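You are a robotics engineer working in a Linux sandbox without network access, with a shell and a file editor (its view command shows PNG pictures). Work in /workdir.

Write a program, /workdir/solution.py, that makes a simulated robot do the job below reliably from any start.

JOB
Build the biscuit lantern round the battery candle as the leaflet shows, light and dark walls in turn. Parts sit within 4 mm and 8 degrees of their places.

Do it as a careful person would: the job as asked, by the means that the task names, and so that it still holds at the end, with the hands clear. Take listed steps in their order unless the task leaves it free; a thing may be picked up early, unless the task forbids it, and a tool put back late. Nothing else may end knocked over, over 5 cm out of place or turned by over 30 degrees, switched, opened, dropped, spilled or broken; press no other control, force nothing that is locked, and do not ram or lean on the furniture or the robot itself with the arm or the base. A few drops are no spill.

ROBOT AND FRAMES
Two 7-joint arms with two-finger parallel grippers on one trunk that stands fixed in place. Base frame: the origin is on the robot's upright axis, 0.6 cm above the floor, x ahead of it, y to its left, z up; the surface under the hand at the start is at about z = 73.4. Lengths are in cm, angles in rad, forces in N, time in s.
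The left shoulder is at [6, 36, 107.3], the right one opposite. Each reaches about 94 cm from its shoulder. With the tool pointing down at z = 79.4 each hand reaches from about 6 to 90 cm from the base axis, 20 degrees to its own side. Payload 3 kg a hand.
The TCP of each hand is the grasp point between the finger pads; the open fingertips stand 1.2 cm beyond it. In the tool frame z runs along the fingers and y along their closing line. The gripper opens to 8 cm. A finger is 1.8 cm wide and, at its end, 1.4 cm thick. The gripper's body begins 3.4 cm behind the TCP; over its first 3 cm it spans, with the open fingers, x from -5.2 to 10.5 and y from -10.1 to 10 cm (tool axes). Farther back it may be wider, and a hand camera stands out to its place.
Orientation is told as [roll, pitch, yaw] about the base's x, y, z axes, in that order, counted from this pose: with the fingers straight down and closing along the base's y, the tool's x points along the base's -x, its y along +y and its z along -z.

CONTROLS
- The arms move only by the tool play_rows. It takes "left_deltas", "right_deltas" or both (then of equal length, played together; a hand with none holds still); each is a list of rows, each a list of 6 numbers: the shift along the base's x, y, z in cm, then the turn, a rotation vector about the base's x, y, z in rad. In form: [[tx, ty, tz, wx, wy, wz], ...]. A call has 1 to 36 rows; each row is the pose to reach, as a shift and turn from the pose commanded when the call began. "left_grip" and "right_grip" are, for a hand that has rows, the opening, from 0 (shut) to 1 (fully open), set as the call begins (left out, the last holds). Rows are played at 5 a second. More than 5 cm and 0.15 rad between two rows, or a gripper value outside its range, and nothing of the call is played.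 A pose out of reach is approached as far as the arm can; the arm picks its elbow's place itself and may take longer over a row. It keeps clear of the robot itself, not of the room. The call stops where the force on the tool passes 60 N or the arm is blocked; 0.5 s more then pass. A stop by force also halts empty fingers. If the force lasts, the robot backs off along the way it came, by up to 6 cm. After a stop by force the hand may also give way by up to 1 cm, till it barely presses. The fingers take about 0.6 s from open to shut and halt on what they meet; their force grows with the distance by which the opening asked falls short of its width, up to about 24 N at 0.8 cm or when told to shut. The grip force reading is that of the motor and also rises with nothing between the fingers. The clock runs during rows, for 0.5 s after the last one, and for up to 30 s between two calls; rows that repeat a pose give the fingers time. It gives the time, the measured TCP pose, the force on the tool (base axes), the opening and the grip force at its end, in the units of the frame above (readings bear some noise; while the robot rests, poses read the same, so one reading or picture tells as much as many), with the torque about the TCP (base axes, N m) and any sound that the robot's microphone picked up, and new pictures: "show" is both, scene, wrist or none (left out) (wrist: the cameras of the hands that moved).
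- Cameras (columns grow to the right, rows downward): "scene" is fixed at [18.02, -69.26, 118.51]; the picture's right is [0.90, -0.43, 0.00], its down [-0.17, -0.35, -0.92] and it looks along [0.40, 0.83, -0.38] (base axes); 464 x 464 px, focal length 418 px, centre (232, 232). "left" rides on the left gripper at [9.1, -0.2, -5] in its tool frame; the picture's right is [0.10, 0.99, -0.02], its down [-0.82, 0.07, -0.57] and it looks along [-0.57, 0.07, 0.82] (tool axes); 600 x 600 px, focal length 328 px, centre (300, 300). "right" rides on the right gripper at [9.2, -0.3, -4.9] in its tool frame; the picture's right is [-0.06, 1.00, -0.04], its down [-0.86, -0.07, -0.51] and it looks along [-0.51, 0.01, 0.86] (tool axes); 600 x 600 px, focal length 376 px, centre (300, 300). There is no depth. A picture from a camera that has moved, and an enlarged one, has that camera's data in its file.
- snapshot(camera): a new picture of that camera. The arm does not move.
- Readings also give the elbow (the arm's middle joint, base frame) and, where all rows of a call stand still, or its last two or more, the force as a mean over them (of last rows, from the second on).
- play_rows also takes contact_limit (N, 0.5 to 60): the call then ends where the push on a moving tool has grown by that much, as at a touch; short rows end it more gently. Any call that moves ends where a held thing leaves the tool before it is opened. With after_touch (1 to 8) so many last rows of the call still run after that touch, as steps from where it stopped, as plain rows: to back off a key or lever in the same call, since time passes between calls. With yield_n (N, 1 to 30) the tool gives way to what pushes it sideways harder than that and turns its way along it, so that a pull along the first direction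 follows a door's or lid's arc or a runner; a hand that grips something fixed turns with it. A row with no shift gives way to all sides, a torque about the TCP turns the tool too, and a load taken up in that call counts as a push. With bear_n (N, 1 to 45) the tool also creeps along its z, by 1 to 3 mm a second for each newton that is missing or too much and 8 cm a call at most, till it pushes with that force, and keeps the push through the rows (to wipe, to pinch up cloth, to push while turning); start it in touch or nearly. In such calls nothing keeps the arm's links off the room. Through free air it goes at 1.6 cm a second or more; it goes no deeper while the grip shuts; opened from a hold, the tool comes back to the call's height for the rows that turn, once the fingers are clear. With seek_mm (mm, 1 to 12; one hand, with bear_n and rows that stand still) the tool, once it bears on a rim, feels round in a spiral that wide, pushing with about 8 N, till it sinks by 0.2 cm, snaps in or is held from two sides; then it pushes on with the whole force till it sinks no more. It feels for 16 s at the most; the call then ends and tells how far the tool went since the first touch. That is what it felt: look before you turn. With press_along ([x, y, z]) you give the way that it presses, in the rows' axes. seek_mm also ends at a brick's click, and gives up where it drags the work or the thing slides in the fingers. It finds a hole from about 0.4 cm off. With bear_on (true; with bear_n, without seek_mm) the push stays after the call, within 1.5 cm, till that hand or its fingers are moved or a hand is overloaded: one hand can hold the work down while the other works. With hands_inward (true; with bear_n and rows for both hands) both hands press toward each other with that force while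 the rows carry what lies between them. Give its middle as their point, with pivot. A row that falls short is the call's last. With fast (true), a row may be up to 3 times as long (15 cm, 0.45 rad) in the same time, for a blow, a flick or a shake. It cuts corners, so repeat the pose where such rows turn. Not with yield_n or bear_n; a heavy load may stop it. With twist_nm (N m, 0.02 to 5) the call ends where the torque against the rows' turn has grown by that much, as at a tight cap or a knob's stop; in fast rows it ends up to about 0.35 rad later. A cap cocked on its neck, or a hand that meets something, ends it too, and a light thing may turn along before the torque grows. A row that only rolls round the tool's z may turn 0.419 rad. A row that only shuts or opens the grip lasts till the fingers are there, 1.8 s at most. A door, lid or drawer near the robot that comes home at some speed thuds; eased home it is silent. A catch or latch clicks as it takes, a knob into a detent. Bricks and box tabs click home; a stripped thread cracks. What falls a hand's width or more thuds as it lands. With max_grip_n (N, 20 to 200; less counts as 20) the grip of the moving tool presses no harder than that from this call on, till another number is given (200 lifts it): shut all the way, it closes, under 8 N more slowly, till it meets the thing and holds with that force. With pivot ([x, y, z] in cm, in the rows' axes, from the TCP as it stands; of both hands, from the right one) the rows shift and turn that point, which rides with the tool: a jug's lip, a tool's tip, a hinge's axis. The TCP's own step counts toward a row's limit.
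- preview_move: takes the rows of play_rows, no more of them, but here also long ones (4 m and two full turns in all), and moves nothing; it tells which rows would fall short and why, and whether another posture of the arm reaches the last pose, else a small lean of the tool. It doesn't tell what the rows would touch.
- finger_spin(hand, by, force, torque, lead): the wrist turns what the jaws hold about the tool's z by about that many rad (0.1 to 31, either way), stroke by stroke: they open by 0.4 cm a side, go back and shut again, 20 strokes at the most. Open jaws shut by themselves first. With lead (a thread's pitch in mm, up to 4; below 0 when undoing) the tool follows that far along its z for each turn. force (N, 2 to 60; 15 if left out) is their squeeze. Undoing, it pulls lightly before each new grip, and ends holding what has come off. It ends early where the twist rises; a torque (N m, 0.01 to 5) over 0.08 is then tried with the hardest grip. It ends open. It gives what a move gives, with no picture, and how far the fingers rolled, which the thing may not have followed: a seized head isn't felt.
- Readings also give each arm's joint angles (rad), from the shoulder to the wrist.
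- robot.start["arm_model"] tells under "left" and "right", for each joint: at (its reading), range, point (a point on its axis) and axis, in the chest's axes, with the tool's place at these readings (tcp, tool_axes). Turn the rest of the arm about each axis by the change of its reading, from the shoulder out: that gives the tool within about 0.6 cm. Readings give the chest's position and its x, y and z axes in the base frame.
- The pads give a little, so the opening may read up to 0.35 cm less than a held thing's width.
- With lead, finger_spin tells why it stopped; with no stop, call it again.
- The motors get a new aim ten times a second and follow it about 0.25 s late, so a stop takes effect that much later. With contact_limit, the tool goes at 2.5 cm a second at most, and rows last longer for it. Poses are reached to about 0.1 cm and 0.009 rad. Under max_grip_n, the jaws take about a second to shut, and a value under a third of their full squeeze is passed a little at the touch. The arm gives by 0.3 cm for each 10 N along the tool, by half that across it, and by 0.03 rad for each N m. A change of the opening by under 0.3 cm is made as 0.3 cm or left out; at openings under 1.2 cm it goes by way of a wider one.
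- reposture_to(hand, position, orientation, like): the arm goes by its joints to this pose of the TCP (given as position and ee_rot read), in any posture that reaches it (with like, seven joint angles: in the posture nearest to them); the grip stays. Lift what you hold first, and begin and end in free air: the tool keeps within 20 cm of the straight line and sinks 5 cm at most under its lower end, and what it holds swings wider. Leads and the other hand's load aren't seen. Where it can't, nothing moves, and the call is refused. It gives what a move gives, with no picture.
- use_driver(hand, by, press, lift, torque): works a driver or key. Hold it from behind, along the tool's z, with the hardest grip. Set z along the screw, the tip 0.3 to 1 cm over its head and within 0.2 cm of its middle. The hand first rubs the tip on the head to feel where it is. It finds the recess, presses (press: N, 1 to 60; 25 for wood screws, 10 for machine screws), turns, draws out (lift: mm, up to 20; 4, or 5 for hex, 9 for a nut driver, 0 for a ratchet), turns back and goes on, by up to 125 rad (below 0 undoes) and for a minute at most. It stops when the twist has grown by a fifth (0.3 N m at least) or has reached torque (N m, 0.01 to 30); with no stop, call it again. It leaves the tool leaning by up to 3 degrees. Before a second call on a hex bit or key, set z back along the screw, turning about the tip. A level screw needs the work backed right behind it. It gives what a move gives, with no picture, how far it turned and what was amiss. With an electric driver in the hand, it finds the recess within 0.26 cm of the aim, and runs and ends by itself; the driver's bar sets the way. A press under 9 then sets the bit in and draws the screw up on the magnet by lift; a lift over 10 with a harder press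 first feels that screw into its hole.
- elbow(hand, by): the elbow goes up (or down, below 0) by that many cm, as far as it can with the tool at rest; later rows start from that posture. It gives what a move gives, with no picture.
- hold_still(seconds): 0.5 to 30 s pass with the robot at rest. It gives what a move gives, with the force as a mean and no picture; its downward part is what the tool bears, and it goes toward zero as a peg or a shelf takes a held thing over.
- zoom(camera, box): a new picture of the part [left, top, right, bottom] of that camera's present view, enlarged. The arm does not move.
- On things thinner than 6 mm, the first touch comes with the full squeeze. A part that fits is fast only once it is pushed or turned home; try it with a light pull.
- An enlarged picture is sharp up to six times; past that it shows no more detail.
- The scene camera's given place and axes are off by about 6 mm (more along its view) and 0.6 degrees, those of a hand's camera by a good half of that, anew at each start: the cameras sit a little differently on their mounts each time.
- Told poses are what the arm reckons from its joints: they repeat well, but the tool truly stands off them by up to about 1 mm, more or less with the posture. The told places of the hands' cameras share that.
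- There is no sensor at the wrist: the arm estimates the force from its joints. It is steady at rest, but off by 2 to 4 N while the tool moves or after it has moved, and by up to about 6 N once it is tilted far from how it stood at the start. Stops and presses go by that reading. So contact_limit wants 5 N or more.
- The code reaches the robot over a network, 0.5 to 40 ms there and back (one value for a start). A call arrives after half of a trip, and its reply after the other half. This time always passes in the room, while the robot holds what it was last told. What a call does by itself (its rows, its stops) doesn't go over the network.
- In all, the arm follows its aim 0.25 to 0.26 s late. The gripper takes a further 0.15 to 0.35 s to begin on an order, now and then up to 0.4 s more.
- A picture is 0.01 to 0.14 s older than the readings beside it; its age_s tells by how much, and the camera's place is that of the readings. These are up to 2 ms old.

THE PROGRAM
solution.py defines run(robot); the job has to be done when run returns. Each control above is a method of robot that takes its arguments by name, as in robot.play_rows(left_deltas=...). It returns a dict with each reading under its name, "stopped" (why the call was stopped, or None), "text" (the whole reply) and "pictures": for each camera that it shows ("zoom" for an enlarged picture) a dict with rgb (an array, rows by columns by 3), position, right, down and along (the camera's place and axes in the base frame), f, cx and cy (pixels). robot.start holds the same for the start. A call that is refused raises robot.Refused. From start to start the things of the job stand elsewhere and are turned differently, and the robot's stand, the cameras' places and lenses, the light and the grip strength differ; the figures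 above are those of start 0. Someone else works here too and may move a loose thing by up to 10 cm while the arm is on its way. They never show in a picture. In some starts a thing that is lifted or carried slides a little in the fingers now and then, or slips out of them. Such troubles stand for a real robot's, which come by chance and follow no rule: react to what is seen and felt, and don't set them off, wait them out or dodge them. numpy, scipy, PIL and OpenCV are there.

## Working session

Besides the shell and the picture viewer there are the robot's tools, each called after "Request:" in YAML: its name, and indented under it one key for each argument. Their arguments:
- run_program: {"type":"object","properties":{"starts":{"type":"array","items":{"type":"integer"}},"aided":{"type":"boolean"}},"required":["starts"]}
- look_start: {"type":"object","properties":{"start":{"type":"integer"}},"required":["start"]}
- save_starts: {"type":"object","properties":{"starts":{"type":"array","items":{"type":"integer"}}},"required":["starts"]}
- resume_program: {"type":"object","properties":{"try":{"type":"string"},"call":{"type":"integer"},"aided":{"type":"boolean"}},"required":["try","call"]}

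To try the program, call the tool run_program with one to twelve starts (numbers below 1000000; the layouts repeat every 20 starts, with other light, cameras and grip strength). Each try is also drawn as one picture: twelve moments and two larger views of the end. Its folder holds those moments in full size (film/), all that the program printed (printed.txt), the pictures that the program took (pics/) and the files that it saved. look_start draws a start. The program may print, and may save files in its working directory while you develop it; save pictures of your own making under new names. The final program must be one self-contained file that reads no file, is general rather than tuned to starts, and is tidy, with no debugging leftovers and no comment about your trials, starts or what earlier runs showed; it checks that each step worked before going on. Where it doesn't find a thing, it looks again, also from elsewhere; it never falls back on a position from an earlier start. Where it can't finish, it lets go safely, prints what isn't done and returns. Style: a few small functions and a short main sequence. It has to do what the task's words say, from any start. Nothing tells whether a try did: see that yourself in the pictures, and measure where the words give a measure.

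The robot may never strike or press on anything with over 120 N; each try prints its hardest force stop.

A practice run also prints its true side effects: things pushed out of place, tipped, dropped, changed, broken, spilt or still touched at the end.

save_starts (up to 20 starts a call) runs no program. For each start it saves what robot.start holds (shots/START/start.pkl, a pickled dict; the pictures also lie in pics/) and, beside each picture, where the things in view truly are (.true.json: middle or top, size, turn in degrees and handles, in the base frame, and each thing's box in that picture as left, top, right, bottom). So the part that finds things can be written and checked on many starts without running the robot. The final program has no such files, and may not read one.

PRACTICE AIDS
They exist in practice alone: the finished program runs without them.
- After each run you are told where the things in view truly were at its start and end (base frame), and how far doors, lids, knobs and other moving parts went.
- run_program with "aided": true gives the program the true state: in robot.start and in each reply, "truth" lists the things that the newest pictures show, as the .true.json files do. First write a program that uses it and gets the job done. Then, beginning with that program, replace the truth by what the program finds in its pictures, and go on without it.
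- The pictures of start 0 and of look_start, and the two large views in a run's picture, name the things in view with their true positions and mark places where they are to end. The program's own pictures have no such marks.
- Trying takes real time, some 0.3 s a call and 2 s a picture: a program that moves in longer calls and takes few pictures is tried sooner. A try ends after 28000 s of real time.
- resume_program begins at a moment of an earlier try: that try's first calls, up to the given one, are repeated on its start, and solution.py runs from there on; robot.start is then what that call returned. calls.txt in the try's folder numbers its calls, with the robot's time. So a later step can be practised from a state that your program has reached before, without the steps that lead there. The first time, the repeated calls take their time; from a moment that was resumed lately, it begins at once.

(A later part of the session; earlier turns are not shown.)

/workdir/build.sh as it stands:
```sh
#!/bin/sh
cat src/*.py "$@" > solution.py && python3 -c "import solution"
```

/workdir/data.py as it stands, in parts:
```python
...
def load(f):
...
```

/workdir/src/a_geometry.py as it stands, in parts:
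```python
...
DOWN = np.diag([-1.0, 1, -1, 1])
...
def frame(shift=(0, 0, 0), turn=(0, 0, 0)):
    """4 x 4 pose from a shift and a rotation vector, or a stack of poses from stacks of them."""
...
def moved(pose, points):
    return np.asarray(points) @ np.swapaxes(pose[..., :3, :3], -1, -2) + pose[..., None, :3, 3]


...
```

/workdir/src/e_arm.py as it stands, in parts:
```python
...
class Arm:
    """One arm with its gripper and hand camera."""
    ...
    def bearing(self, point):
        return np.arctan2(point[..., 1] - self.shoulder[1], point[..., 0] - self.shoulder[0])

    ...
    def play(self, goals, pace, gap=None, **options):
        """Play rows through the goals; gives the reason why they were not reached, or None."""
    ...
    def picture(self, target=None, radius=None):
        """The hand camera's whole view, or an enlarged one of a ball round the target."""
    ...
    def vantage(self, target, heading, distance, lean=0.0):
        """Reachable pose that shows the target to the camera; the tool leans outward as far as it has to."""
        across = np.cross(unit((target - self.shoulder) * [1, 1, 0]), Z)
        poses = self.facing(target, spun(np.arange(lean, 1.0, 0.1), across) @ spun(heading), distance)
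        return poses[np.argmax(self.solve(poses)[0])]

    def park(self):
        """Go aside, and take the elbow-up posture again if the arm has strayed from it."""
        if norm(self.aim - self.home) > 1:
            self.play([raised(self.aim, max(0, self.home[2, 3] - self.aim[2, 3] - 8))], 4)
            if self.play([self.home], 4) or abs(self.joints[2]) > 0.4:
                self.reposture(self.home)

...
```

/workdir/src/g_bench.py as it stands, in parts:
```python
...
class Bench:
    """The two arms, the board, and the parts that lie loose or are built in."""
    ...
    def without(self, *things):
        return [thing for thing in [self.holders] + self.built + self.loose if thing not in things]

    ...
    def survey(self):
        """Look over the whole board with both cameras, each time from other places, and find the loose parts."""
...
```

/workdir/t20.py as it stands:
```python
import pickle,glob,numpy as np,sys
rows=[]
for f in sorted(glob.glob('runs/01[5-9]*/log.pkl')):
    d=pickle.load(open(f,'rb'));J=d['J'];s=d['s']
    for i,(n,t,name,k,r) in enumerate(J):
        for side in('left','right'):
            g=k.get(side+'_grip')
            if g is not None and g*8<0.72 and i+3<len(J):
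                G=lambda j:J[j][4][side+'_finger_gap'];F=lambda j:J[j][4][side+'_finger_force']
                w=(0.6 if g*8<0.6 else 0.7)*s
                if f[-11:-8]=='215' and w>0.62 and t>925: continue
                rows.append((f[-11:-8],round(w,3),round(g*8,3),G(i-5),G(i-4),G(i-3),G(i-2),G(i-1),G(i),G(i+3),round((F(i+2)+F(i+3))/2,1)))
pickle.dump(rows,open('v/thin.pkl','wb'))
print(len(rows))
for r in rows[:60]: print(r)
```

```bash
cd /workdir && sed -i "s/01\[5-9\]/01[6-9]/" t20.py && python3 t20.py
```

```text
89
('202', np.float64(0.599), 0.584, 1.15, 1.66, 1.66, 1.66, 1.66, 0.59, 0.59, 2.2)
('202', np.float64(0.599), 0.584, 0.86, 1.36, 1.36, 1.36, 1.36, 0.59, 0.59, 2.6)
('202', np.float64(0.599), 0.584, 1.15, 1.66, 1.66, 1.66, 1.66, 0.59, 0.59, 2.5)
('202', np.float64(0.599), 0.584, 0.86, 1.36, 1.36, 1.36, 1.36, 0.59, 0.59, 2.2)
('202', np.float64(0.599), 0.584, 0.86, 1.36, 1.36, 1.36, 1.36, 0.59, 0.59, 1.8)
('202', np.float64(0.599), 0.584, 0.86, 1.36, 1.36, 1.36, 1.36, 0.59, 0.59, 1.5)
('202', np.float64(0.699), 0.664, 0.94, 1.45, 1.45, 1.45, 1.45, 0.69, 0.69, 0.5)
('202', np.float64(0.699), 0.664, 1.11, 1.62, 1.62, 1.62, 1.62, 0.69, 0.69, 1.7)
('204', np.float64(0.555), 0.57, 0.84, 1.34, 1.34, 1.34, 1.34, 0.55, 0.55, 2.5)
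('204', np.float64(0.555), 0.57, 1.15, 1.65, 1.65, 1.65, 1.65, 0.55, 0.55, 2.5)
('204', np.float64(0.555), 0.57, 0.76, 1.26, 1.26, 1.26, 1.26, 0.55, 0.55, 1.8)
('204', np.float64(0.555), 0.57, 0.87, 1.37, 1.37, 1.37, 1.37, 0.56, 0.55, 0.3)
('204', np.float64(0.555), 0.57, 1.06, 1.55, 1.55, 1.55, 1.55, 0.55, 0.55, 1.7)
('204', np.float64(0.555), 0.57, 0.84, 1.34, 1.34, 1.34, 1.34, 0.55, 0.55, 3.5)
('204', np.float64(0.555), 0.57, 0.85, 1.36, 1.36, 1.36, 1.36, 0.55, 0.55, 1.2)
('204', np.float64(0.555), 0.57, 0.97, 1.46, 1.46, 1.46, 1.46, 0.55, 0.55, 1.5)
('204', np.float64(0.647), 0.614, 1.19, 1.69, 1.69, 1.69, 1.69, 0.63, 0.64, 2.0)
('205', np.float64(0.574), 0.57, 1.16, 1.65, 1.65, 1.65, 1.65, 0.57, 0.57, 2.2)
('205', np.float64(0.574), 0.57, 0.77, 1.27, 1.27, 1.27, 1.27, 0.57, 0.57, 1.4)
('205', np.float64(0.574), 0.57, 0.97, 1.47, 1.47, 1.47, 1.47, 0.57, 0.57, 0.6)
('205', np.float64(0.574), 0.57, 1.17, 1.67, 1.67, 1.67, 1.67, 0.57, 0.57, 0.9)
('205', np.float64(0.574), 0.57, 0.87, 1.38, 1.38, 1.38, 1.38, 0.57, 0.57, 1.1)
('205', np.float64(0.574), 0.57, 1.17, 1.67, 1.67, 1.67, 1.67, 0.57, 0.57, 1.2)
('205', np.float64(0.574), 0.57, 0.85, 1.35, 1.35, 1.35, 1.35, 0.56, 0.56, 1.9)
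('205', np.float64(0.574), 0.57, 0.96, 1.46, 1.46, 1.46, 1.46, 0.57, 0.57, 1.6)
('206', np.float64(0.569), 0.57, 1.15, 1.64, 1.64, 1.64, 1.64, 0.56, 0.56, 1.5)
('206', np.float64(0.569), 0.57, 1.15, 1.64, 1.64, 1.64, 1.64, 0.56, 0.56, 1.6)
('206', np.float64(0.569), 0.57, 0.87, 1.36, 1.36, 1.36, 1.36, 0.56, 0.56, 0.9)
('206', np.float64(0.569), 0.57, 1.05, 1.55, 1.55, 1.55, 1.55, 0.56, 0.56, 1.0)
('206', np.float64(0.569), 0.57, 1.15, 1.67, 1.67, 1.67, 1.67, 0.56, 0.56, 0.6)
('206', np.float64(0.569), 0.57, 1.15, 1.67, 1.67, 1.67, 1.67, 0.56, 0.56, 0.5)
('206', np.float64(0.569), 0.57, 1.15, 1.67, 1.67, 1.67, 1.67, 0.56, 0.56, 0.4)
('206', np.float64(0.569), 0.57, 1.15, 1.67, 1.67, 1.67, 1.67, 0.56, 0.56, 1.0)
('206', np.float64(0.569), 0.57, 1.15, 1.67, 1.67, 1.67, 1.67, 0.56, 0.56, 0.7)
('206', np.float64(0.569), 0.57, 1.15, 1.67, 1.67, 1.67, 1.67, 0.56, 0.56, 1.1)
('206', np.float64(0.569), 0.57, 1.05, 1.55, 1.55, 1.55, 1.55, 0.56, 0.56, 0.9)
('206', np.float64(0.569), 0.57, 1.15, 1.67, 1.67, 1.67, 1.67, 0.56, 0.56, 0.6)
('206', np.float64(0.569), 0.57, 1.15, 1.67, 1.67, 1.67, 1.67, 0.56, 0.56, 0.7)
('206', np.float64(0.569), 0.57, 1.15, 1.67, 1.67, 1.67, 1.67, 0.56, 0.56, 0.4)
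('206', np.float64(0.569), 0.57, 1.15, 1.67, 1.67, 1.67, 1.67, 0.56, 0.56, 1.3)
('206', np.float64(0.569), 0.57, 0.96, 1.46, 1.46, 1.46, 1.46, 0.56, 0.56, 0.9)
('206', np.float64(0.569), 0.57, 1.15, 1.67, 1.67, 1.67, 1.67, 0.56, 0.56, 0.9)
('206', np.float64(0.569), 0.57, 1.05, 1.55, 1.55, 1.55, 1.55, 0.56, 0.56, 0.9)
('206', np.float64(0.569), 0.57, 1.05, 1.55, 1.55, 1.55, 1.55, 0.56, 0.56, 1.1)
('206', np.float64(0.569), 0.57, 1.08, 1.61, 1.61, 1.61, 1.61, 0.62, 0.62, 0.1)
('206', np.float64(0.569), 0.57, 0.96, 1.46, 1.46, 1.46, 1.46, 0.56, 0.56, 0.6)
('206', np.float64(0.569), 0.57, 1.05, 1.55, 1.55, 1.55, 1.55, 0.56, 0.56, 0.7)
('206', np.float64(0.569), 0.57, 1.05, 1.55, 1.55, 1.55, 1.55, 0.56, 0.56, 0.7)
('206', np.float64(0.569), 0.57, 1.15, 1.67, 1.67, 1.67, 1.67, 0.56, 0.56, 0.9)
('206', np.float64(0.663), 0.629, 0.9, 1.4, 1.4, 1.4, 1.4, 0.65, 0.65, 1.6)
('208', np.float64(0.582), 0.57, 0.96, 1.46, 1.46, 1.46, 1.46, 0.57, 0.57, 2.0)
('208', np.float64(0.582), 0.57, 0.97, 1.47, 1.47, 1.47, 1.47, 0.57, 0.57, 1.8)
('208', np.float64(0.582), 0.57, 1.16, 1.66, 1.66, 1.66, 1.66, 0.57, 0.57, 2.5)
('208', np.float64(0.582), 0.57, 1.17, 1.67, 1.67, 1.67, 1.67, 0.58, 0.58, 1.4)
('208', np.float64(0.582), 0.57, 0.87, 1.38, 1.38, 1.38, 1.38, 0.58, 0.58, 1.4)
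('208', np.float64(0.582), 0.57, 0.96, 1.46, 1.46, 1.46, 1.46, 0.57, 0.57, 2.2)
('208', np.float64(0.679), 0.644, 1.1, 1.59, 1.59, 1.59, 1.59, 0.66, 0.67, 2.5)
('209', np.float64(0.564), 0.57, 1.05, 1.55, 1.55, 1.55, 1.55, 0.56, 0.56, 0.8)
('209', np.float64(0.564), 0.57, 1.15, 1.67, 1.67, 1.67, 1.67, 0.56, 0.56, 1.6)
('209', np.float64(0.564), 0.57, 0.96, 1.46, 1.46, 1.46, 1.46, 0.56, 0.56, 1.0)
```

```bash
cd /workdir && grep -n -A22 "survey#112" runs/016_start209/log.txt | cut -c1-520; python3 - <<'E'
import pickle
d=pickle.load(open('/workdir/runs/016_start209/log.pkl','rb'))
for n,t,name,k,r in d['J']:
    if 545<=n<=560: print(n,name,r['left_position'],r['left_ee_rot'],r['left_joint angles'],r['left_elbow'],'|',r['right_position'],r['right_elbow'])
print(d['board'])
s=pickle.load(open('/workdir/shots/0/start.pkl','rb'))
print(s['arm_model']['left'])
E
```

```text
245: 766.2 c547 survey#112 [('cresc', 47.6, -22.3, 78.6, 0), ('dome', 80.5, 1.0, 76.2, 38)]  []
246- 766.2 c547 plan dome cost 3.00 left [80.31  1.06 76.92 -0.05 -0.28  0.   -3.24] [64.85  1.91 90.18  0.95 -0.11  0.   -1.68] 0.1s
247- 782.4 c553    fit#113 dome q0.81 col0.78 n1 [0.01 0.02 0.01 | 0.7 -2.1 -0.8] 
248- 782.4 c553 plan dome cost 2.96 left [80.33  1.08 76.28 -0.04 -0.32  0.   -3.26] [64.88  2.31 89.68  0.95 -0.11  0.   -1.68] 0.1s
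249- 793.4 c557    fit#114 dome q0.93 col0.71 n1 [-0.00 -0.04 0.00 | 0.1 0.2 -0.2] 
250- 793.4 c557    fit#115 dome q0.85 col0.73 n1 [-0.00 0.02 -0.02 | 0.0 0.1 -0.1] 
251- 795.6 c558   play left {'contact_limit': 12} miss [1.93 0.43 -2.81 | -0.7 1.7 -0.4] gap 4.37 0.0 F [-0.6  1.2  1.3] stopped in row 8 (left hand): the arm was blocked (forearm on something outside); the commanded pose is now the measured one
252- 795.6 c558   TEXT ['the left forearm leant on something, up to 67 N', 'hardest press of base, trunk or arm so far: 67 N', 'stops so far: 1', 'stopped in row 8 (left hand): the arm was blocked (forearm on something outside); the commanded pose is now the measured one'] [81.22  0.55 79.56 -0.06 -0.34  0.   -3.25] [0.414, 1.164, 0.058, 1.038, -0.248, 0.614, -2.642]
253- 795.6 c558 TROUBLE the left arm stopped: stopped in row 8 (left hand): the arm was blocked (forearm on something outside); the commanded pose is now the measured one
254- 820.8 c573 REPOSTURE left [0.524, -0.717, -0.667, 2.594, -0.454, 1.185, 0.168] [-0.208, -0.559, -0.009, 2.611, -0.007, 1.093, -0.216] None
255- 831.0 c581 survey#116 [('cresc', 47.6, -22.2, 78.6, 0), ('dome', 80.5, 1.0, 76.2, 41)]  []
256- 831.0 c581 plan dome cost 3.31 left [80.32  1.07 76.71 -0.24 -0.19  0.   -3.4 ] [64.99  1.98 90.02  0.95 -0.11  0.   -1.68] 0.1s
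257- 847.3 c587    fit#117 dome q0.81 col0.81 n1 [-0.00 0.01 0.02 | 0.8 -5.3 -0.3] 
258- 847.3 c587 plan dome cost 2.98 left [80.34  1.08 76.82 -0.01 -0.32  0.   -3.23] [64.83  1.97 90.15  0.95 -0.11  0.   -1.68] 0.1s
259- 858.0 c591    fit#118 dome q0.94 col0.75 n1 [-0.02 -0.03 0.01 | 0.1 0.2 -0.5] 
260- 858.0 c591    fit#119 dome q0.84 col0.76 n1 [0.01 0.02 -0.00 | 0.0 0.1 -0.1] 
261- 861.2 c592   play left {'contact_limit': 12} miss [1.73 0.29 -3.45 | -0.7 1.6 -0.8] gap 4.37 0.1 F [0.3 1.6 0.2] stopped in row 8 (left hand): the arm was blocked (forearm on something outside); the commanded pose is now the measured one
262- 861.2 c592   TEXT ['the left forearm leant on something, up to 60 N', 'hardest press of base, trunk or arm so far: 67 N', 'stops so far: 2', 'stopped in row 8 (left hand): the arm was blocked (forearm on something outside); the commanded pose is now the measured one'] [80.86  0.68 80.63 -0.03 -0.35  0.   -3.22] [0.251, 1.161, 0.333, 1.054, -0.639, 0.693, -2.436]
263- 861.2 c592 TROUBLE the left arm stopped: stopped in row 8 (left hand): the arm was blocked (forearm on something outside); the commanded pose is now the measured one
264- 886.0 c607 REPOSTURE left [0.225, -0.609, -0.408, 2.606, -0.253, 1.119, -0.002] [-0.211, -0.559, -0.007, 2.611, -0.003, 1.089, -0.216] None
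265- 897.0 c615 survey#120 [('cresc', 47.6, -22.3, 78.6, 0), ('dome', 80.5, 1.0, 76.2, 43)]  []
266- 897.0 c615 plan dome cost 3.33 left [80.27  1.05 76.7  -0.24 -0.16  0.   -3.42] [64.98  2.   89.97  0.95 -0.11  0.   -1.68] 0.1s
267- 912.8 c621    fit#121 dome q0.82 col0.79 n1 [0.04 0.02 0.04 | -0.8 -6.4 -0.2] 
546 play_rows [41.99, 43.98, 107.32] [0.004, -0.005, 0.004] [0.208, -0.609, -0.391, 2.609, -0.25, 1.112, -0.003] [-4.89, 41.52, 137.59] | [72.97, -20.12, 105.64] [26.9, -32.01, 132.11]
548 play_rows [41.98, 43.97, 107.32] [0.004, -0.005, 0.004] [0.209, -0.609, -0.391, 2.609, -0.248, 1.114, -0.003] [-4.89, 41.52, 137.59] | [72.97, -20.12, 105.64] [26.9, -32.01, 132.11]
549 play_rows [42.01, 43.99, 107.31] [0.004, -0.005, 0.004] [0.208, -0.609, -0.391, 2.609, -0.248, 1.114, -0.003] [-4.89, 41.52, 137.59] | [42.02, -44.03, 107.25] [-3.81, -34.51, 138.4]
550 play_rows [79.04, 1.72, 95.05] [0.103, -0.005, -1.939] [0.497, 0.972, -0.113, 0.904, 0.099, 1.166, -1.534] [33.4, 22.1, 118.28] | [41.98, -44.06, 107.29] [-3.81, -34.51, 138.4]
552 play_rows [79.0, 2.11, 95.02] [0.0, -0.1, -0.436] [0.59, 0.979, -0.298, 0.92, 0.269, 1.173, -0.098] [32.81, 21.0, 118.41] | [41.99, -44.03, 107.29] [-3.7, -34.5, 138.4]
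554 play_rows [80.26, 1.02, 87.69] [0.005, 0.318, 3.03] [0.415, 0.97, 0.058, 1.162, -0.218, 0.717, -2.67] [33.9, 23.19, 118.4] | [41.99, -44.03, 107.29] [-3.7, -34.5, 138.4]
555 play_rows [80.31, 0.99, 87.71] [0.005, 0.318, 3.031] [0.415, 0.972, 0.058, 1.159, -0.218, 0.719, -2.67] [33.9, 23.2, 118.28] | [38.88, -16.33, 133.91] [-10.2, -37.81, 135.6]
556 play_rows [80.39, 1.09, 80.26] [0.005, 0.318, 3.031] [0.414, 1.114, 0.052, 1.1, -0.237, 0.637, -2.651] [35.11, 22.71, 113.79] | [38.88, -16.39, 133.87] [-10.28, -37.91, 135.5]
558 play_rows [81.22, 0.55, 79.56] [0.021, 0.349, 3.037] [0.414, 1.164, 0.058, 1.038, -0.248, 0.614, -2.642] [35.41, 22.6, 112.23] | [38.82, -16.38, 133.92] [-10.28, -37.91, 135.5]
559 play_rows [81.11, 0.61, 81.55] [0.019, 0.344, 3.037] [0.41, 1.114, 0.065, 1.077, -0.25, 0.634, -2.642] [35.09, 22.81, 113.9] | [38.89, -16.37, 133.89] [-10.28, -37.91, 135.5]
560 play_rows [81.11, 0.62, 81.55] [0.019, 0.344, 3.037] [0.41, 1.114, 0.065, 1.077, -0.25, 0.634, -2.642] [35.09, 22.81, 113.9] | [38.89, -16.37, 133.89] [-10.28, -37.91, 135.5]
[[ 0.99413257  0.10816854  0.         65.05935811]
 [-0.10816854  0.99413257  0.          2.46072198]
 [ 0.          0.          1.         75.64209521]
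 [ 0.          0.          0.          1.        ]]
{'at': [0.09512, -0.0096, 0.04049, 2.13314, -0.00017, 1.01875, 0.13579], 'range': [[-2.86234, 2.86234], [-1.72788, 1.72788], [-2.86234, 2.86234], [0.10472, 3.03687], [-2.86234, 2.86234], [-0.57596, 3.12414], [-3.64774, 2.07694]], 'point': [[6.0, 36.0, 0.0], [6.0, 36.0, 0.0], [5.7, 36.03, 31.6], [13.87, 34.91, 31.68], [50.55, 29.91, 18.54], [50.55, 29.91, 18.54], [59.26, 28.73, 7.84]], 'axis': [[0.0, 0.0, -1.0], [0.0949, 0.9955, 0.0], [0.0096, -0.0009, -1.0], [0.1352, 0.9908, 0.0004], [-0.8434, 0.1149, 0.5249], [0.1353, 0.9908, 0.0005], [0.0005, -0.0006, 1.0]], 'slides': [False, False, False, False, False, False, False], 'tcp': [59.25, 28.74, -2.16], 'tool_axes': [[-1.0, 0.0, 0.0005], [0.0, 1.0, 0.0006], [-0.0005, 0.0006, -1.0]]}
```

View /workdir/runs/016_start209/film.png

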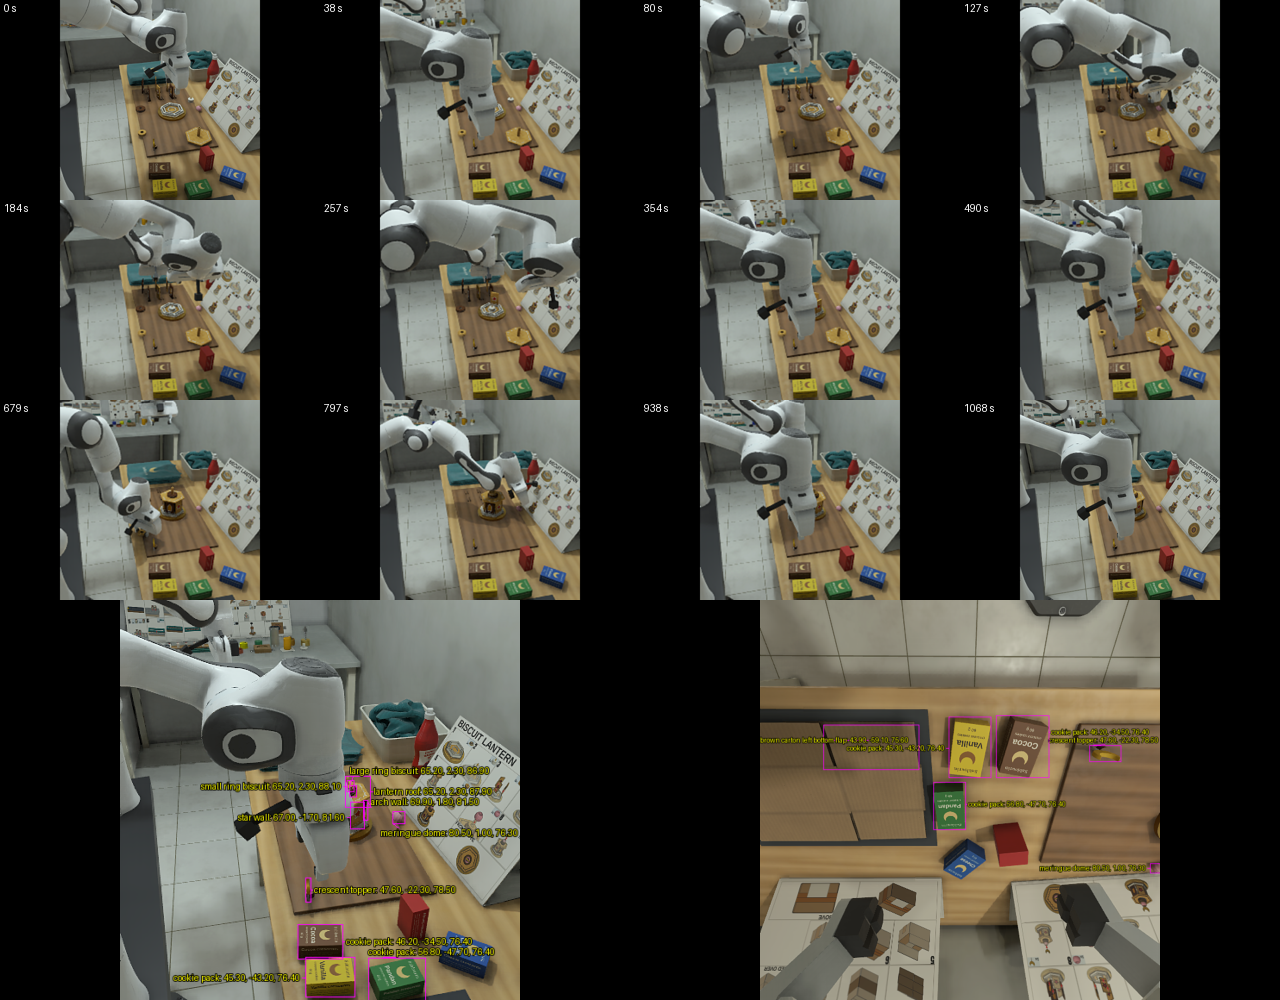

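```bash
cd /workdir; grep -h "TROUBLE" runs/015*/log.txt runs/009*/log.txt | cut -c1-150; grep -n -B16 -A32 "grip on the star wall failed" runs/016_start217/log.txt | cut -c1-420; grep -h "TEXT" runs/0*/log.txt | grep -v "left the tool" | cut -c1-300 | sort | uniq | head -20
```

```text
 606.2 c415 TROUBLE the large ring does not show in the fingers
 663.8 c447 TROUBLE the large ring has moved
 846.8 c569 TROUBLE the left arm stopped: it fell short
 395.1 c270 TROUBLE the arch wall does not show in the fingers
 497.8 c328 TROUBLE the arch wall does not show in the fingers
 596.2 c383 TROUBLE the arch wall does not show in the fingers
 694.9 c441 TROUBLE the arch wall does not show in the fingers
 837.3 c525 TROUBLE the arch wall does not show in the fingers
 936.6 c579 TROUBLE the arch wall does not show in the fingers
1051.7 c654 TROUBLE the arch wall does not show in the fingers
1230.8 c777 TROUBLE the arch wall does not show in the fingers
 822.7 c553 TROUBLE the crescent does not show in the fingers
 894.2 c590 TROUBLE the crescent cannot be gripped where it is
 941.6 c618 TROUBLE the crescent cannot be gripped where it is
 988.1 c646 TROUBLE the crescent cannot be gripped where it is
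1033.8 c674 TROUBLE the crescent cannot be gripped where it is
1080.1 c702 TROUBLE the crescent cannot be gripped where it is
1126.5 c730 TROUBLE the crescent cannot be gripped where it is
1171.5 c758 TROUBLE the crescent cannot be gripped where it is
 616.6 c420 TROUBLE the large ring has moved
 180.6 c113 TROUBLE the star wall does not go into its seat
 275.6 c176 TROUBLE the star wall does not go into its seat
 376.1 c240 TROUBLE the star wall does not go into its seat
 474.3 c304 TROUBLE the star wall does not go into its seat
 570.9 c368 TROUBLE the star wall does not go into its seat
 670.5 c432 TROUBLE the star wall does not go into its seat
 746.6 c470 TROUBLE the right arm stopped: it fell short
 813.5 c503 TROUBLE the star wall cannot be gripped where it is
 118.7 c57 TROUBLE the candle has moved
 246.6 c143 TROUBLE the star wall does not go into its seat
 333.0 c202 TROUBLE the star wall does not go into its seat
 406.4 c235 TROUBLE the star wall cannot be gripped where it is
 462.6 c263 TROUBLE the star wall cannot be gripped where it is
 518.6 c291 TROUBLE the star wall cannot be gripped where it is
 574.0 c319 TROUBLE the star wall cannot be gripped where it is
 628.6 c347 TROUBLE the star wall cannot be gripped where it is
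 685.7 c375 TROUBLE the star wall cannot be gripped where it is
 204.8 c120 TROUBLE the star wall does not go into its seat
 298.6 c183 TROUBLE the star wall does not go into its seat
 376.5 c223 TROUBLE the grip on the star wall failed
 471.5 c283 TROUBLE the star wall does not go into its seat
 576.7 c350 TROUBLE the arch wall does not go into its seat
 687.4 c418 TROUBLE the arch wall does not go into its seat
 688.9 c419 TROUBLE the left arm stopped: it fell short
 185.5 c114 TROUBLE the star wall does not go into its seat
 281.7 c178 TROUBLE the star wall does not go into its seat
 355.8 c216 TROUBLE the left arm stopped: stopped in row 4 (left hand): the held thing left the tool; the commanded pose is now the measured one
 415.8 c245 TROUBLE the star wall has moved
 510.5 c305 TROUBLE the star wall does not go into its seat
 613.5 c369 TROUBLE the star wall does not go into its seat
 710.9 c433 TROUBLE the star wall does not go into its seat
 809.9 c497 TROUBLE the star wall does not go into its seat
75- 288.4 c182 plan star wall None 0.1s
76- 288.4 c182 plan star wall None 0.1s
77- 288.4 c182 plan star wall None 0.1s
78- 288.4 c182 plan star wall None 0.1s
79- 296.2 c186    fit#35 star wall q0.74 col0.74 n1 [-0.00 -0.06 -0.00 | -0.1 -0.0 -0.4] 
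80- 296.2 c186 plan star wall cost 3.02 left [84.42  7.9  83.52 -0.1  -0.34  0.   -3.44] [62.82  3.22 83.61  0.2   0.28 -0.   -0.62] 0.1s
81- 306.4 c190    fit#36 star wall q0.80 col0.68 n1 [-0.10 0.03 0.00 | 0.1 0.1 -0.8] 
82- 306.4 c190    fit#37 star wall q0.75 col0.70 n1 [0.07 -0.01 0.05 | -0.1 -0.1 0.6] 
83- 308.9 c191   play left {'contact_limit': 12} miss [-0.02 0.02 -0.01 | 0.0 -0.1 0.1] gap 5.6 0.0 F [-0.6 -0.2  0.7] 
84- 315.6 c197   feel 4.52 1.5
85- 322.2 c203   feel 4.42 0.1
86- 328.9 c209   feel 4.32 0.0
87- 335.6 c215   feel 4.22 0.0
88- 342.2 c221   feel 4.12 0.0
89- 348.7 c227   feel 4.02 0.0
90- 349.7 c228 PINCH 4.55 4.52 0.1 False 41s
91: 350.8 c229 TROUBLE the grip on the star wall failed
92- 376.9 c244 REPOSTURE left [0.398, -0.665, -0.56, 2.601, -0.367, 1.152, 0.094] [-0.209, -0.559, -0.009, 2.611, -0.005, 1.091, -0.216] None
93- 387.3 c252 survey#38 [('small', 71.6, -24.8, 76.8, 0), ('dome', 71.8, 7.2, 77.3, 0), ('star ', 89.1, 6.5, 76.4, 90), ('roof', 82.8, -22.4, 79.4, 0), ('cresc', 60.6, -29.1, 79.2, 0), ('arch ', 69.6, 19.2, 80.5, 0), ('large', 87.1, -12.7, 76.7, 0), ('arch ', 75.1, 10.8, 80.5, 0), ('arch ', 73.9, 20.6, 80.5, 0)]  []
94- 387.3 c252 plan star wall None 0.0s
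95- 400.7 c255 REPOSTURE right [-0.723, -0.627, 0.461, 2.604, 0.293, 1.127, -0.466] [-0.213, -0.559, -0.005, 2.611, -0.007, 1.089, -0.211] None
96- 409.9 c259    fit#39 star wall q0.84 col0.76 n1 [0.00 0.02 0.01 | -0.0 0.3 -0.2] 
97- 409.9 c259 plan star wall None 0.0s
98- 417.2 c263    fit#40 star wall q0.86 col0.76 n1 [0.01 -0.02 -0.02 | -0.1 0.1 -0.1] 
99- 417.2 c263 plan star wall None 0.0s
100- 417.2 c263 TROUBLE the star wall cannot be gripped where it is
101- 444.8 c283 survey#41 [('roof', 82.8, -22.5, 79.4, 0), ('small', 71.6, -24.8, 76.7, 0), ('large', 87.1, -12.7, 76.8, 0), ('star ', 89.0, 6.5, 76.4, 90), ('arch ', 69.6, 19.2, 80.5, 0), ('dome', 71.8, 7.2, 77.2, 1), ('arch ', 75.1, 10.8, 80.5, 0), ('arch ', 73.9, 20.6, 80.5, 0), ('cresc', 60.5, -29.2, 79.2, 0)]  []
102- 444.8 c283 plan star wall None 0.0s
103- 467.3 c289    fit#42 star wall q0.86 col0.75 n1 [0.01 0.02 0.02 | 0.1 0.4 -0.2] 
104- 467.3 c289 plan star wall None 0.0s
105- 474.6 c293    fit#43 star wall q0.84 col0.75 n1 [0.01 -0.01 -0.02 | -0.1 -0.1 0.0] 
106- 474.6 c293 plan star wall cost 4.92 left [86.11  7.4  77.76 -0.18 -0.58  0.   -3.45] [62.26  4.43 83.62 -0.87 -0.4   0.   -1.14] 0.0s
107- 486.5 c297    fit#44 star wall q0.95 col0.73 n1 [-0.05 -0.07 -0.03 | -0.0 -0.2 0.1] 
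108- 486.5 c297    fit#45 star wall q0.87 col0.74 n1 [0.04 0.05 0.01 | -0.0 0.3 -0.1] 
109- 488.0 c298   play left {'contact_limit': 12} miss [-0.01 0.04 0.01 | -0.1 -0.0 -0.0] gap 5.6 0.1 F [-1.1  0.4 -1.5] 
110- 494.7 c304   feel 4.52 0.8
111- 501.3 c310   feel 4.48 1.6
112- 507.7 c316   feel 4.46 2.2
113- 507.7 c316 PINCH 4.55 4.46 2.3 True 20s
114- 515.8 c320    fit#46 star wall q0.77 col0.68 n1 [0.07 0.03 -0.00 | 0.2 0.2 0.3] 
115- 515.8 c320   slip [-0.01 0.07 0.01 | -0.2 0.3 -0.2]
116- 518.9 c323    fit#47 star wall q0.80 col0.70 n1 [0.01 0.01 0.02 | 0.0 0.0 0.0] 
117- 518.9 c323   slip [-0.02 0.01 -0.02 | -0.0 0.1 -0.0]
118- 521.9 c325   play left {'contact_limit': 8} miss [-0.02 0.04 -0.03 | -0.0 0.1 0.2] gap 4.46 2.2 F [0.3 1.7 3.5] 
119- 521.9 c327    fit#48 star wall q0.80 col0.69 n1 [-0.01 -0.01 -0.00 | -0.1 0.1 -0.1] 
120- 521.9 c327   slip [0.00 -0.00 0.00 | 0.1 -0.1 -0.0]
121- 525.7 c331    fit#49 star wall q0.85 col0.67 n1 [-0.05 -0.03 0.00 | 0.1 0.1 -0.3] 
122- 525.7 c331 SEATED star wall [-0.06 0.00 0.00 | 0.1 0.0 -0.3]
123- 527.4 c332 plan star wall cost 0.48 left [62.77  3.18 83.91  0.07 -0.16  0.    0.42] [78.73 -1.37 85.63 -0.1  -0.14  0.   -0.63] 0.1s
 672.1 c453   TEXT ['stops so far: 1, the hardest at 60 N', 'stopped in row 7 (right hand): the force on the tool passed its limit at 60 N (the readings are from after the stop); the commanded pose is now the measured one'] [ 61.49 -34.09  79.09  -0.    -0.     0.    -0.58] [0.374, 0.541, -0.311, 2.
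 725.7 c483   TEXT ['heard: crack', 'stops so far: 1, the hardest at 60 N'] [ 61.62 -34.03  78.1   -0.02   0.01   0.    -0.65] [0.204, 0.548, -0.152, 2.161, 0.131, 0.454, 0.602]
 730.0 c485   TEXT ['stops so far: 1, the hardest at 60 N'] [ 61.43 -34.02  84.82   0.    -0.01   0.    -0.65] [0.201, 0.379, -0.159, 2.211, 0.117, 0.55, 0.6]
 795.6 c558   TEXT ['the left forearm leant on something, up to 67 N', 'hardest press of base, trunk or arm so far: 67 N', 'stops so far: 1', 'stopped in row 8 (left hand): the arm was blocked (forearm on something outside); the commanded pose is now the measured one'] [81.22  0.55 79.56 -0.06 -0.34
 846.8 c569   TEXT  [75.33  3.49 95.75 -0.05 -0.09  0.   -1.95] [2.857, -1.395, -1.6, 1.194, -1.433, 1.513, -1.042]
 861.2 c592   TEXT ['the left forearm leant on something, up to 60 N', 'hardest press of base, trunk or arm so far: 67 N', 'stops so far: 2', 'stopped in row 8 (left hand): the arm was blocked (forearm on something outside); the commanded pose is now the measured one'] [80.86  0.68 80.63 -0.03 -0.35
 899.2 c593   TEXT  [ 53.63   8.34 102.98   0.    -0.     0.     0.38] [2.857, -1.084, -1.597, 1.635, -1.089, 1.515, 0.951]
 926.1 c626   TEXT ['the left forearm leant on something, up to 70 N', 'hardest press of base, trunk or arm so far: 69 N', 'stops so far: 3', 'stopped in row 9 (left hand): the arm was blocked (forearm on something outside); the commanded pose is now the measured one'] [81.27  0.64 79.28 -0.05 -0.34
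 946.5 c621   TEXT  [ 53.88   8.3  102.47   0.    -0.     0.     0.24] [2.861, -1.115, -1.587, 1.628, -1.117, 1.532, 1.1]
 990.3 c659   TEXT ['the left forearm leant on something, up to 67 N', 'hardest press of base, trunk or arm so far: 69 N', 'stops so far: 4', 'stopped in row 9 (left hand): the arm was blocked (forearm on something outside); the commanded pose is now the measured one'] [80.79  0.63 80.32 -0.05 -0.35
 993.0 c649   TEXT  [ 55.3    7.75 101.23   0.    -0.01   0.    -0.07] [2.855, -1.194, -1.559, 1.614, -1.197, 1.56, 1.403]
1038.5 c677   TEXT  [ 53.8    8.29 102.78   0.     0.    -0.     0.31] [2.859, -1.079, -1.607, 1.63, -1.079, 1.511, 1.012]
1054.8 c693   TEXT ['the left forearm leant on something, up to 68 N', 'hardest press of base, trunk or arm so far: 69 N', 'stops so far: 5', 'stopped in row 9 (left hand): the arm was blocked (forearm on something outside); the commanded pose is now the measured one'] [81.29  0.52 79.41 -0.04 -0.36
1056.4 c694   TEXT ['the left forearm leant on something, up to 15 N', 'hardest press of base, trunk or arm so far: 69 N', 'stops so far: 5'] [81.13  0.58 81.29 -0.04 -0.35  0.   -3.24] [0.241, 1.159, 0.349, 1.047, -0.641, 0.696, -2.466]
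1084.8 c705   TEXT  [ 53.41   8.41 103.08   0.01  -0.     0.     0.3 ] [2.854, -1.157, -1.538, 1.637, -1.159, 1.566, 1.058]
1131.4 c733   TEXT  [ 55.37   7.69 101.23   0.    -0.     0.    -0.08] [2.857, -1.21, -1.546, 1.609, -1.211, 1.578, 1.408]
1211.5 c751   TEXT  [73.62 19.48 86.23 -0.06 -0.02  0.   -1.5 ] [2.532, -1.148, -1.993, 1.557, -1.072, 1.141, -0.75]
1329.4 c1016   TEXT [] [ 55.16 -36.72  77.97   0.67   0.35  -0.    -1.07] [0.155, 0.667, -0.372, 1.997, 0.841, 1.255, 0.284]
1333.7 c1018   TEXT [] [ 54.72 -36.21  85.27   0.71   0.37  -0.    -1.06] [0.157, 0.508, -0.393, 2.037, 0.771, 1.368, 0.361]
```

```bash
cd /workdir && ls shots | tr '\n' ' '; ls shots/5 shots/5/pics; python3 - <<'E'
import json,glob,numpy as np
for n in range(20):
    T={}
    for f in glob.glob(f'/workdir/shots/{n}/pics/*.true.json'):
        j=json.load(open(f)); j=j if isinstance(j,list) else j.get('things',j)
        for t in j:
            c=t.get('centre') or t.get('middle') or t.get('top'); T[(t['name'],tuple(np.round(c,0)))]=t
    base=[t for t in T.values() if 'base' in t['name']]
    if n==0: print(list(T.values())[0])
    if not base: print(n,'nobase');continue
    b=base[0];c0=np.array(b['centre']);yaw=np.radians(b['yaw']);yaw=(yaw+np.pi/4)%(np.pi/2)-np.pi/4
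    R=np.array([[np.cos(yaw),np.sin(yaw)],[-np.sin(yaw),np.cos(yaw)]])
    out=[]
    for t in T.values():
        if any(w in t['name'] for w in('wall','ring','lantern','dome','crescent','candle','flap')): continue
        c=np.array(t.get('centre') or t.get('top'));p=R@(c[:2]-c0[:2])
        if abs(p[1])<50 and abs(p[0])<45: out.append(f"{t['name'][:8]}({p[0]:.0f},{p[1]:.0f},h{c[2]+t['size'][2]/2-(c0[2]-b['size'][2]/2):.0f})")
    print(n,c0.round(0),round(np.degrees(yaw)),' '.join(out))
E
```

```text
0 1 10 11 12 13 14 15 16 17 18 19 2 20 24 3 33 4 40 5 6 7 8 9 shots/5:
pics
start.pkl

shots/5/pics:
000_left.json
000_left.png
000_left.true.json
000_right.json
000_right.png
000_right.true.json
000_scene.json
000_scene.png
000_scene.true.json
{'name': 'battery candle', 'centre': [51.1, -8.3, 76.4], 'size': [3.6, 3.6, 3.5], 'yaw': 148.0, 'tilt': 0, 'foot_top_z': [74.6, 78.1]}
0 [64.  7. 76.] -3 cookie p(-10,-39,h2) wooden p(-2,-0,h1) cookie p(6,-38,h2)
1 [69. 19. 77.] 4 cookie p(-9,-37,h3) cookie p(-17,-47,h3) wooden p(-2,0,h1)
2 [63. -1. 77.] -4 wooden p(-2,-0,h1) cookie p(-15,-39,h2) folded t(-0,49,h3)
3 [58. 16. 77.] 6 wooden p(-2,0,h1) folded t(-1,49,h3) cookie p(-6,-40,h5)
4 [65.  0. 76.] -5 wooden p(-2,-0,h1) folded t(-0,49,h3) folded t(0,48,h1)
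5 [66.  0. 76.] -3 folded t(-0,49,h3) folded t(0,48,h1) cookie p(-9,-38,h5)
6 [70. -3. 77.] 1 cookie p(-9,-39,h2) wooden p(-2,-0,h1) cookie p(5,-39,h2)
7 [59. 14. 76.] 6 folded t(-0,49,h3) folded t(0,48,h1) cookie p(-15,-39,h2)
8 [74. 16. 77.] 1 cookie p(-10,-37,h3) wooden p(-2,0,h1) folded t(-1,49,h3)
9 [65.  2. 77.] -6 wooden p(-2,0,h1) cookie p(-15,-39,h3) cookie p(5,-39,h5)
10 [74.  2. 77.] -1 cookie p(-11,-37,h5) wooden p(-2,0,h1) cookie p(4,-37,h2)
11 [70. -2. 76.] -5 wooden p(-2,0,h1) cookie p(-7,-42,h2) cookie p(4,-40,h2)
12 [64. 11. 77.] 3 cookie p(-9,-38,h5) wooden p(-2,-0,h1) cookie p(7,-38,h3)
13 nobase
14 [69. 15. 76.] 7 cookie p(-10,-39,h4) wooden p(-2,0,h1) cookie p(-17,-49,h5)
15 nobase
16 nobase
17 nobase
18 [70.  4. 76.] 2 cookie p(-13,-39,h5) wooden p(-2,-0,h1) cookie p(5,-39,h3)
19 [66.  9. 77.] -4 cookie p(-12,-38,h2) wooden p(-2,-0,h1) cookie p(-17,-47,h2)
```

```bash
cd /workdir && python3 show.py 16:205 91 92 && python3 -c "
import cv2;print(cv2.imread('/workdir/v/a.jpg').shape)"; grep -n "plan large" runs/016_start205/log.txt | cut -c1-200; grep base runs/016_start205/log.txt | head -1
```

```text
(1200, 1600, 3)
192: 596.8 c414 plan large ring cost 2.29 right [ 55.57 -29.31  76.08  -0.23  -0.01   0.     1.54] [66.25  0.7  87.07 -0.63  0.04  0.    1.5 ] 0.2s
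194: 609.5 c420 plan large ring cost 2.31 right [ 55.62 -29.33  76.03  -0.22   0.     0.     1.52] [66.24  0.68 87.   -0.63  0.04  0.    1.5 ] 0.2s
198: 651.5 c446 plan large ring cost 2.68 right [ 61.45 -34.02  74.7    0.01   0.01  -0.    -0.56] [66.2   0.24 86.81 -0.   -0.01  0.    0.46] 0.3s
200: 662.7 c450 plan large ring cost 2.65 right [ 61.39 -33.98  74.69   0.    -0.     0.    -0.58] [66.21  0.25 86.75 -0.   -0.01  0.    0.46] 0.3s
206: 704.5 c476 plan large ring cost 2.72 right [ 61.44 -34.03  74.8    0.03   0.    -0.    -0.6 ] [66.19  0.26 86.82 -0.   -0.01  0.    0.46] 0.3s
208: 716.7 c480 plan large ring cost 2.66 right [ 61.39 -34.    74.72   0.    -0.01   0.    -0.64] [66.21  0.26 86.74 -0.   -0.01  0.    0.46] 0.3s
  57.1 c34 base [66.35 0.27 74.53 | 0.0 0.0 -3.2] 0.9572448513584648 [array([178.01, 190.22, 202.11]), array([188.4 , 184.98, 190.67])]
```

View /workdir/v/a.jpg

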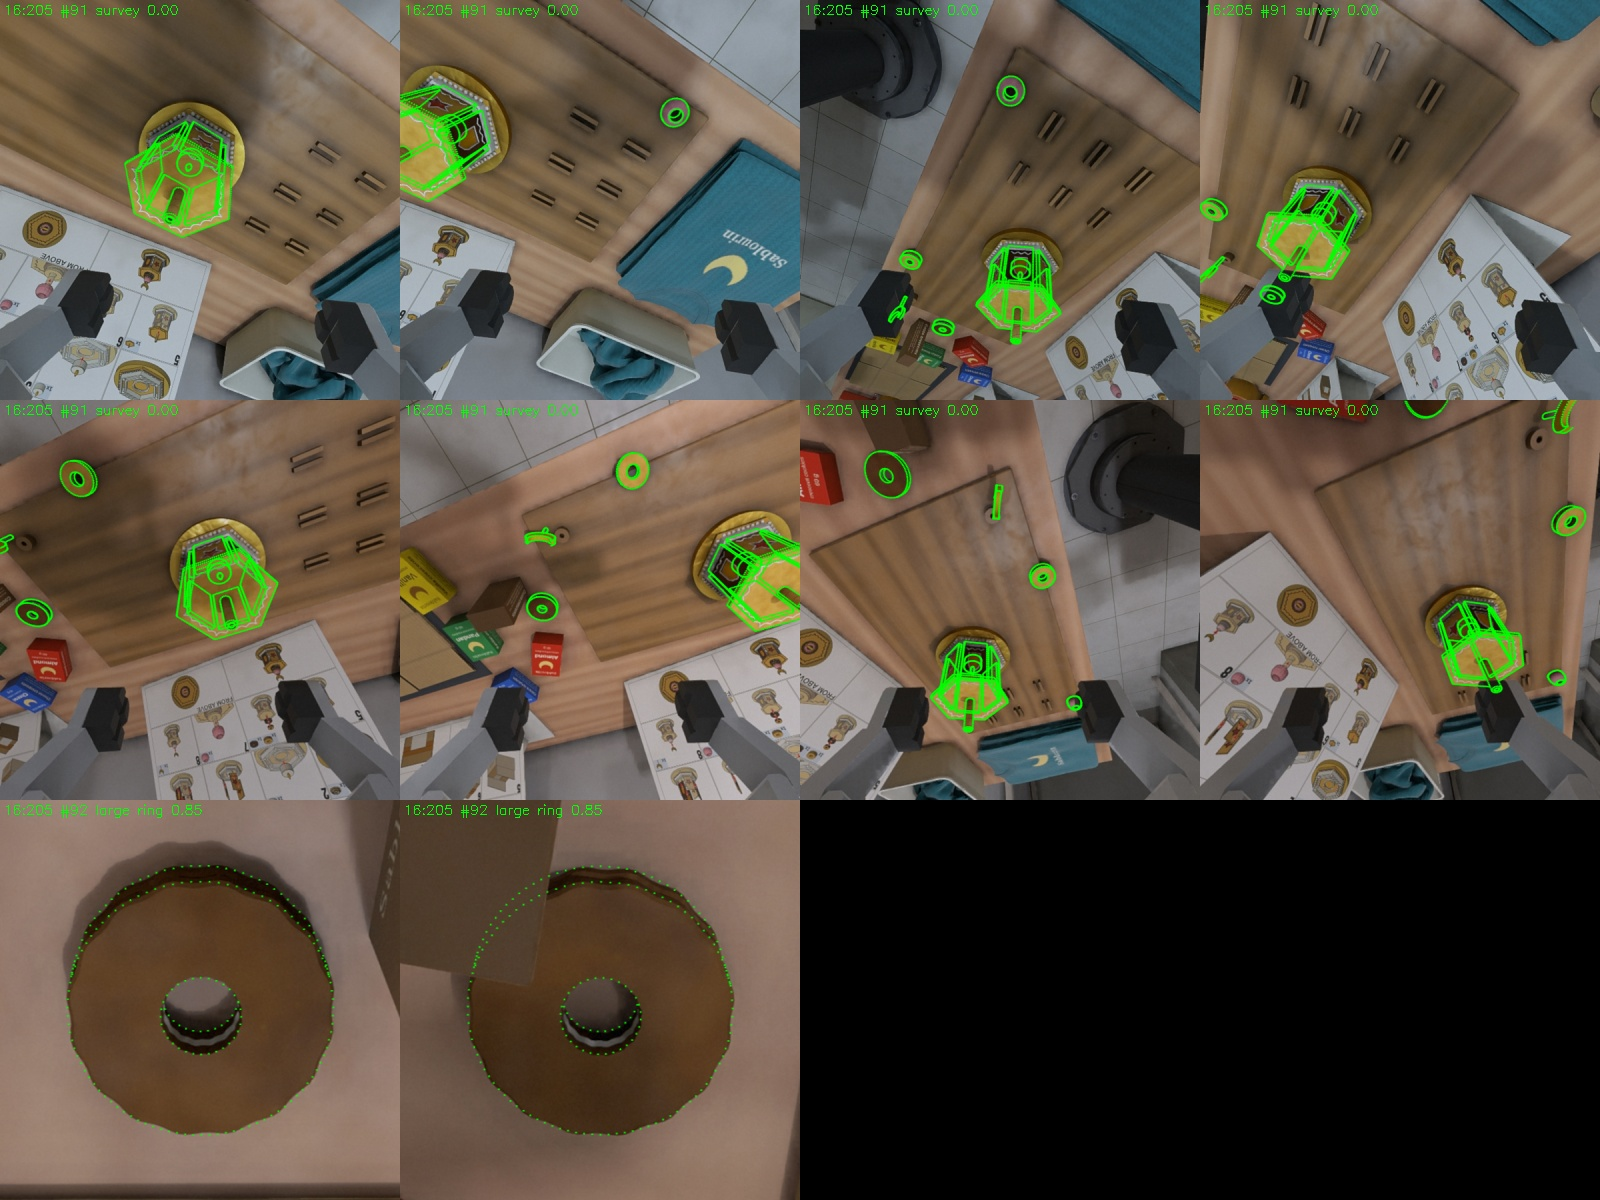

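```bash
cd /workdir && cat > dev/exp7.py <<'E'


def run(robot):
    left, right = arms = [Arm(robot, "left"), Arm(robot, "right")]
    left.other, right.other = right, left
    bench = Bench(arms)
    bench.survey()
    for arm,p in (right,(-8,-33)),(right,(8,-33)),(left,(12,33)):
        arm.other.park()
        target=moved(bench.board,[[*p,0]])[0];ids=[]
        for heading in 1.5,0,-1.5,-3:
            arm.play([arm.vantage(target, arm.bearing(target) + arm.sign * heading, 36)]*3,pace=4)
            ids.append(arm.picture().id)
        _R.append(dict(kind='survey',views=ids,target=target,others=[(x.kind,x.pose) for x in bench.without()]))
    left.park()
    goal=frame([100,-30,100])@DOWN
    right.play([goal],4);right.play([right.home]*3,4,contact_limit=50)
E
./build.sh dev/exp7.py dev/log.py
```

```text
(no output)
```

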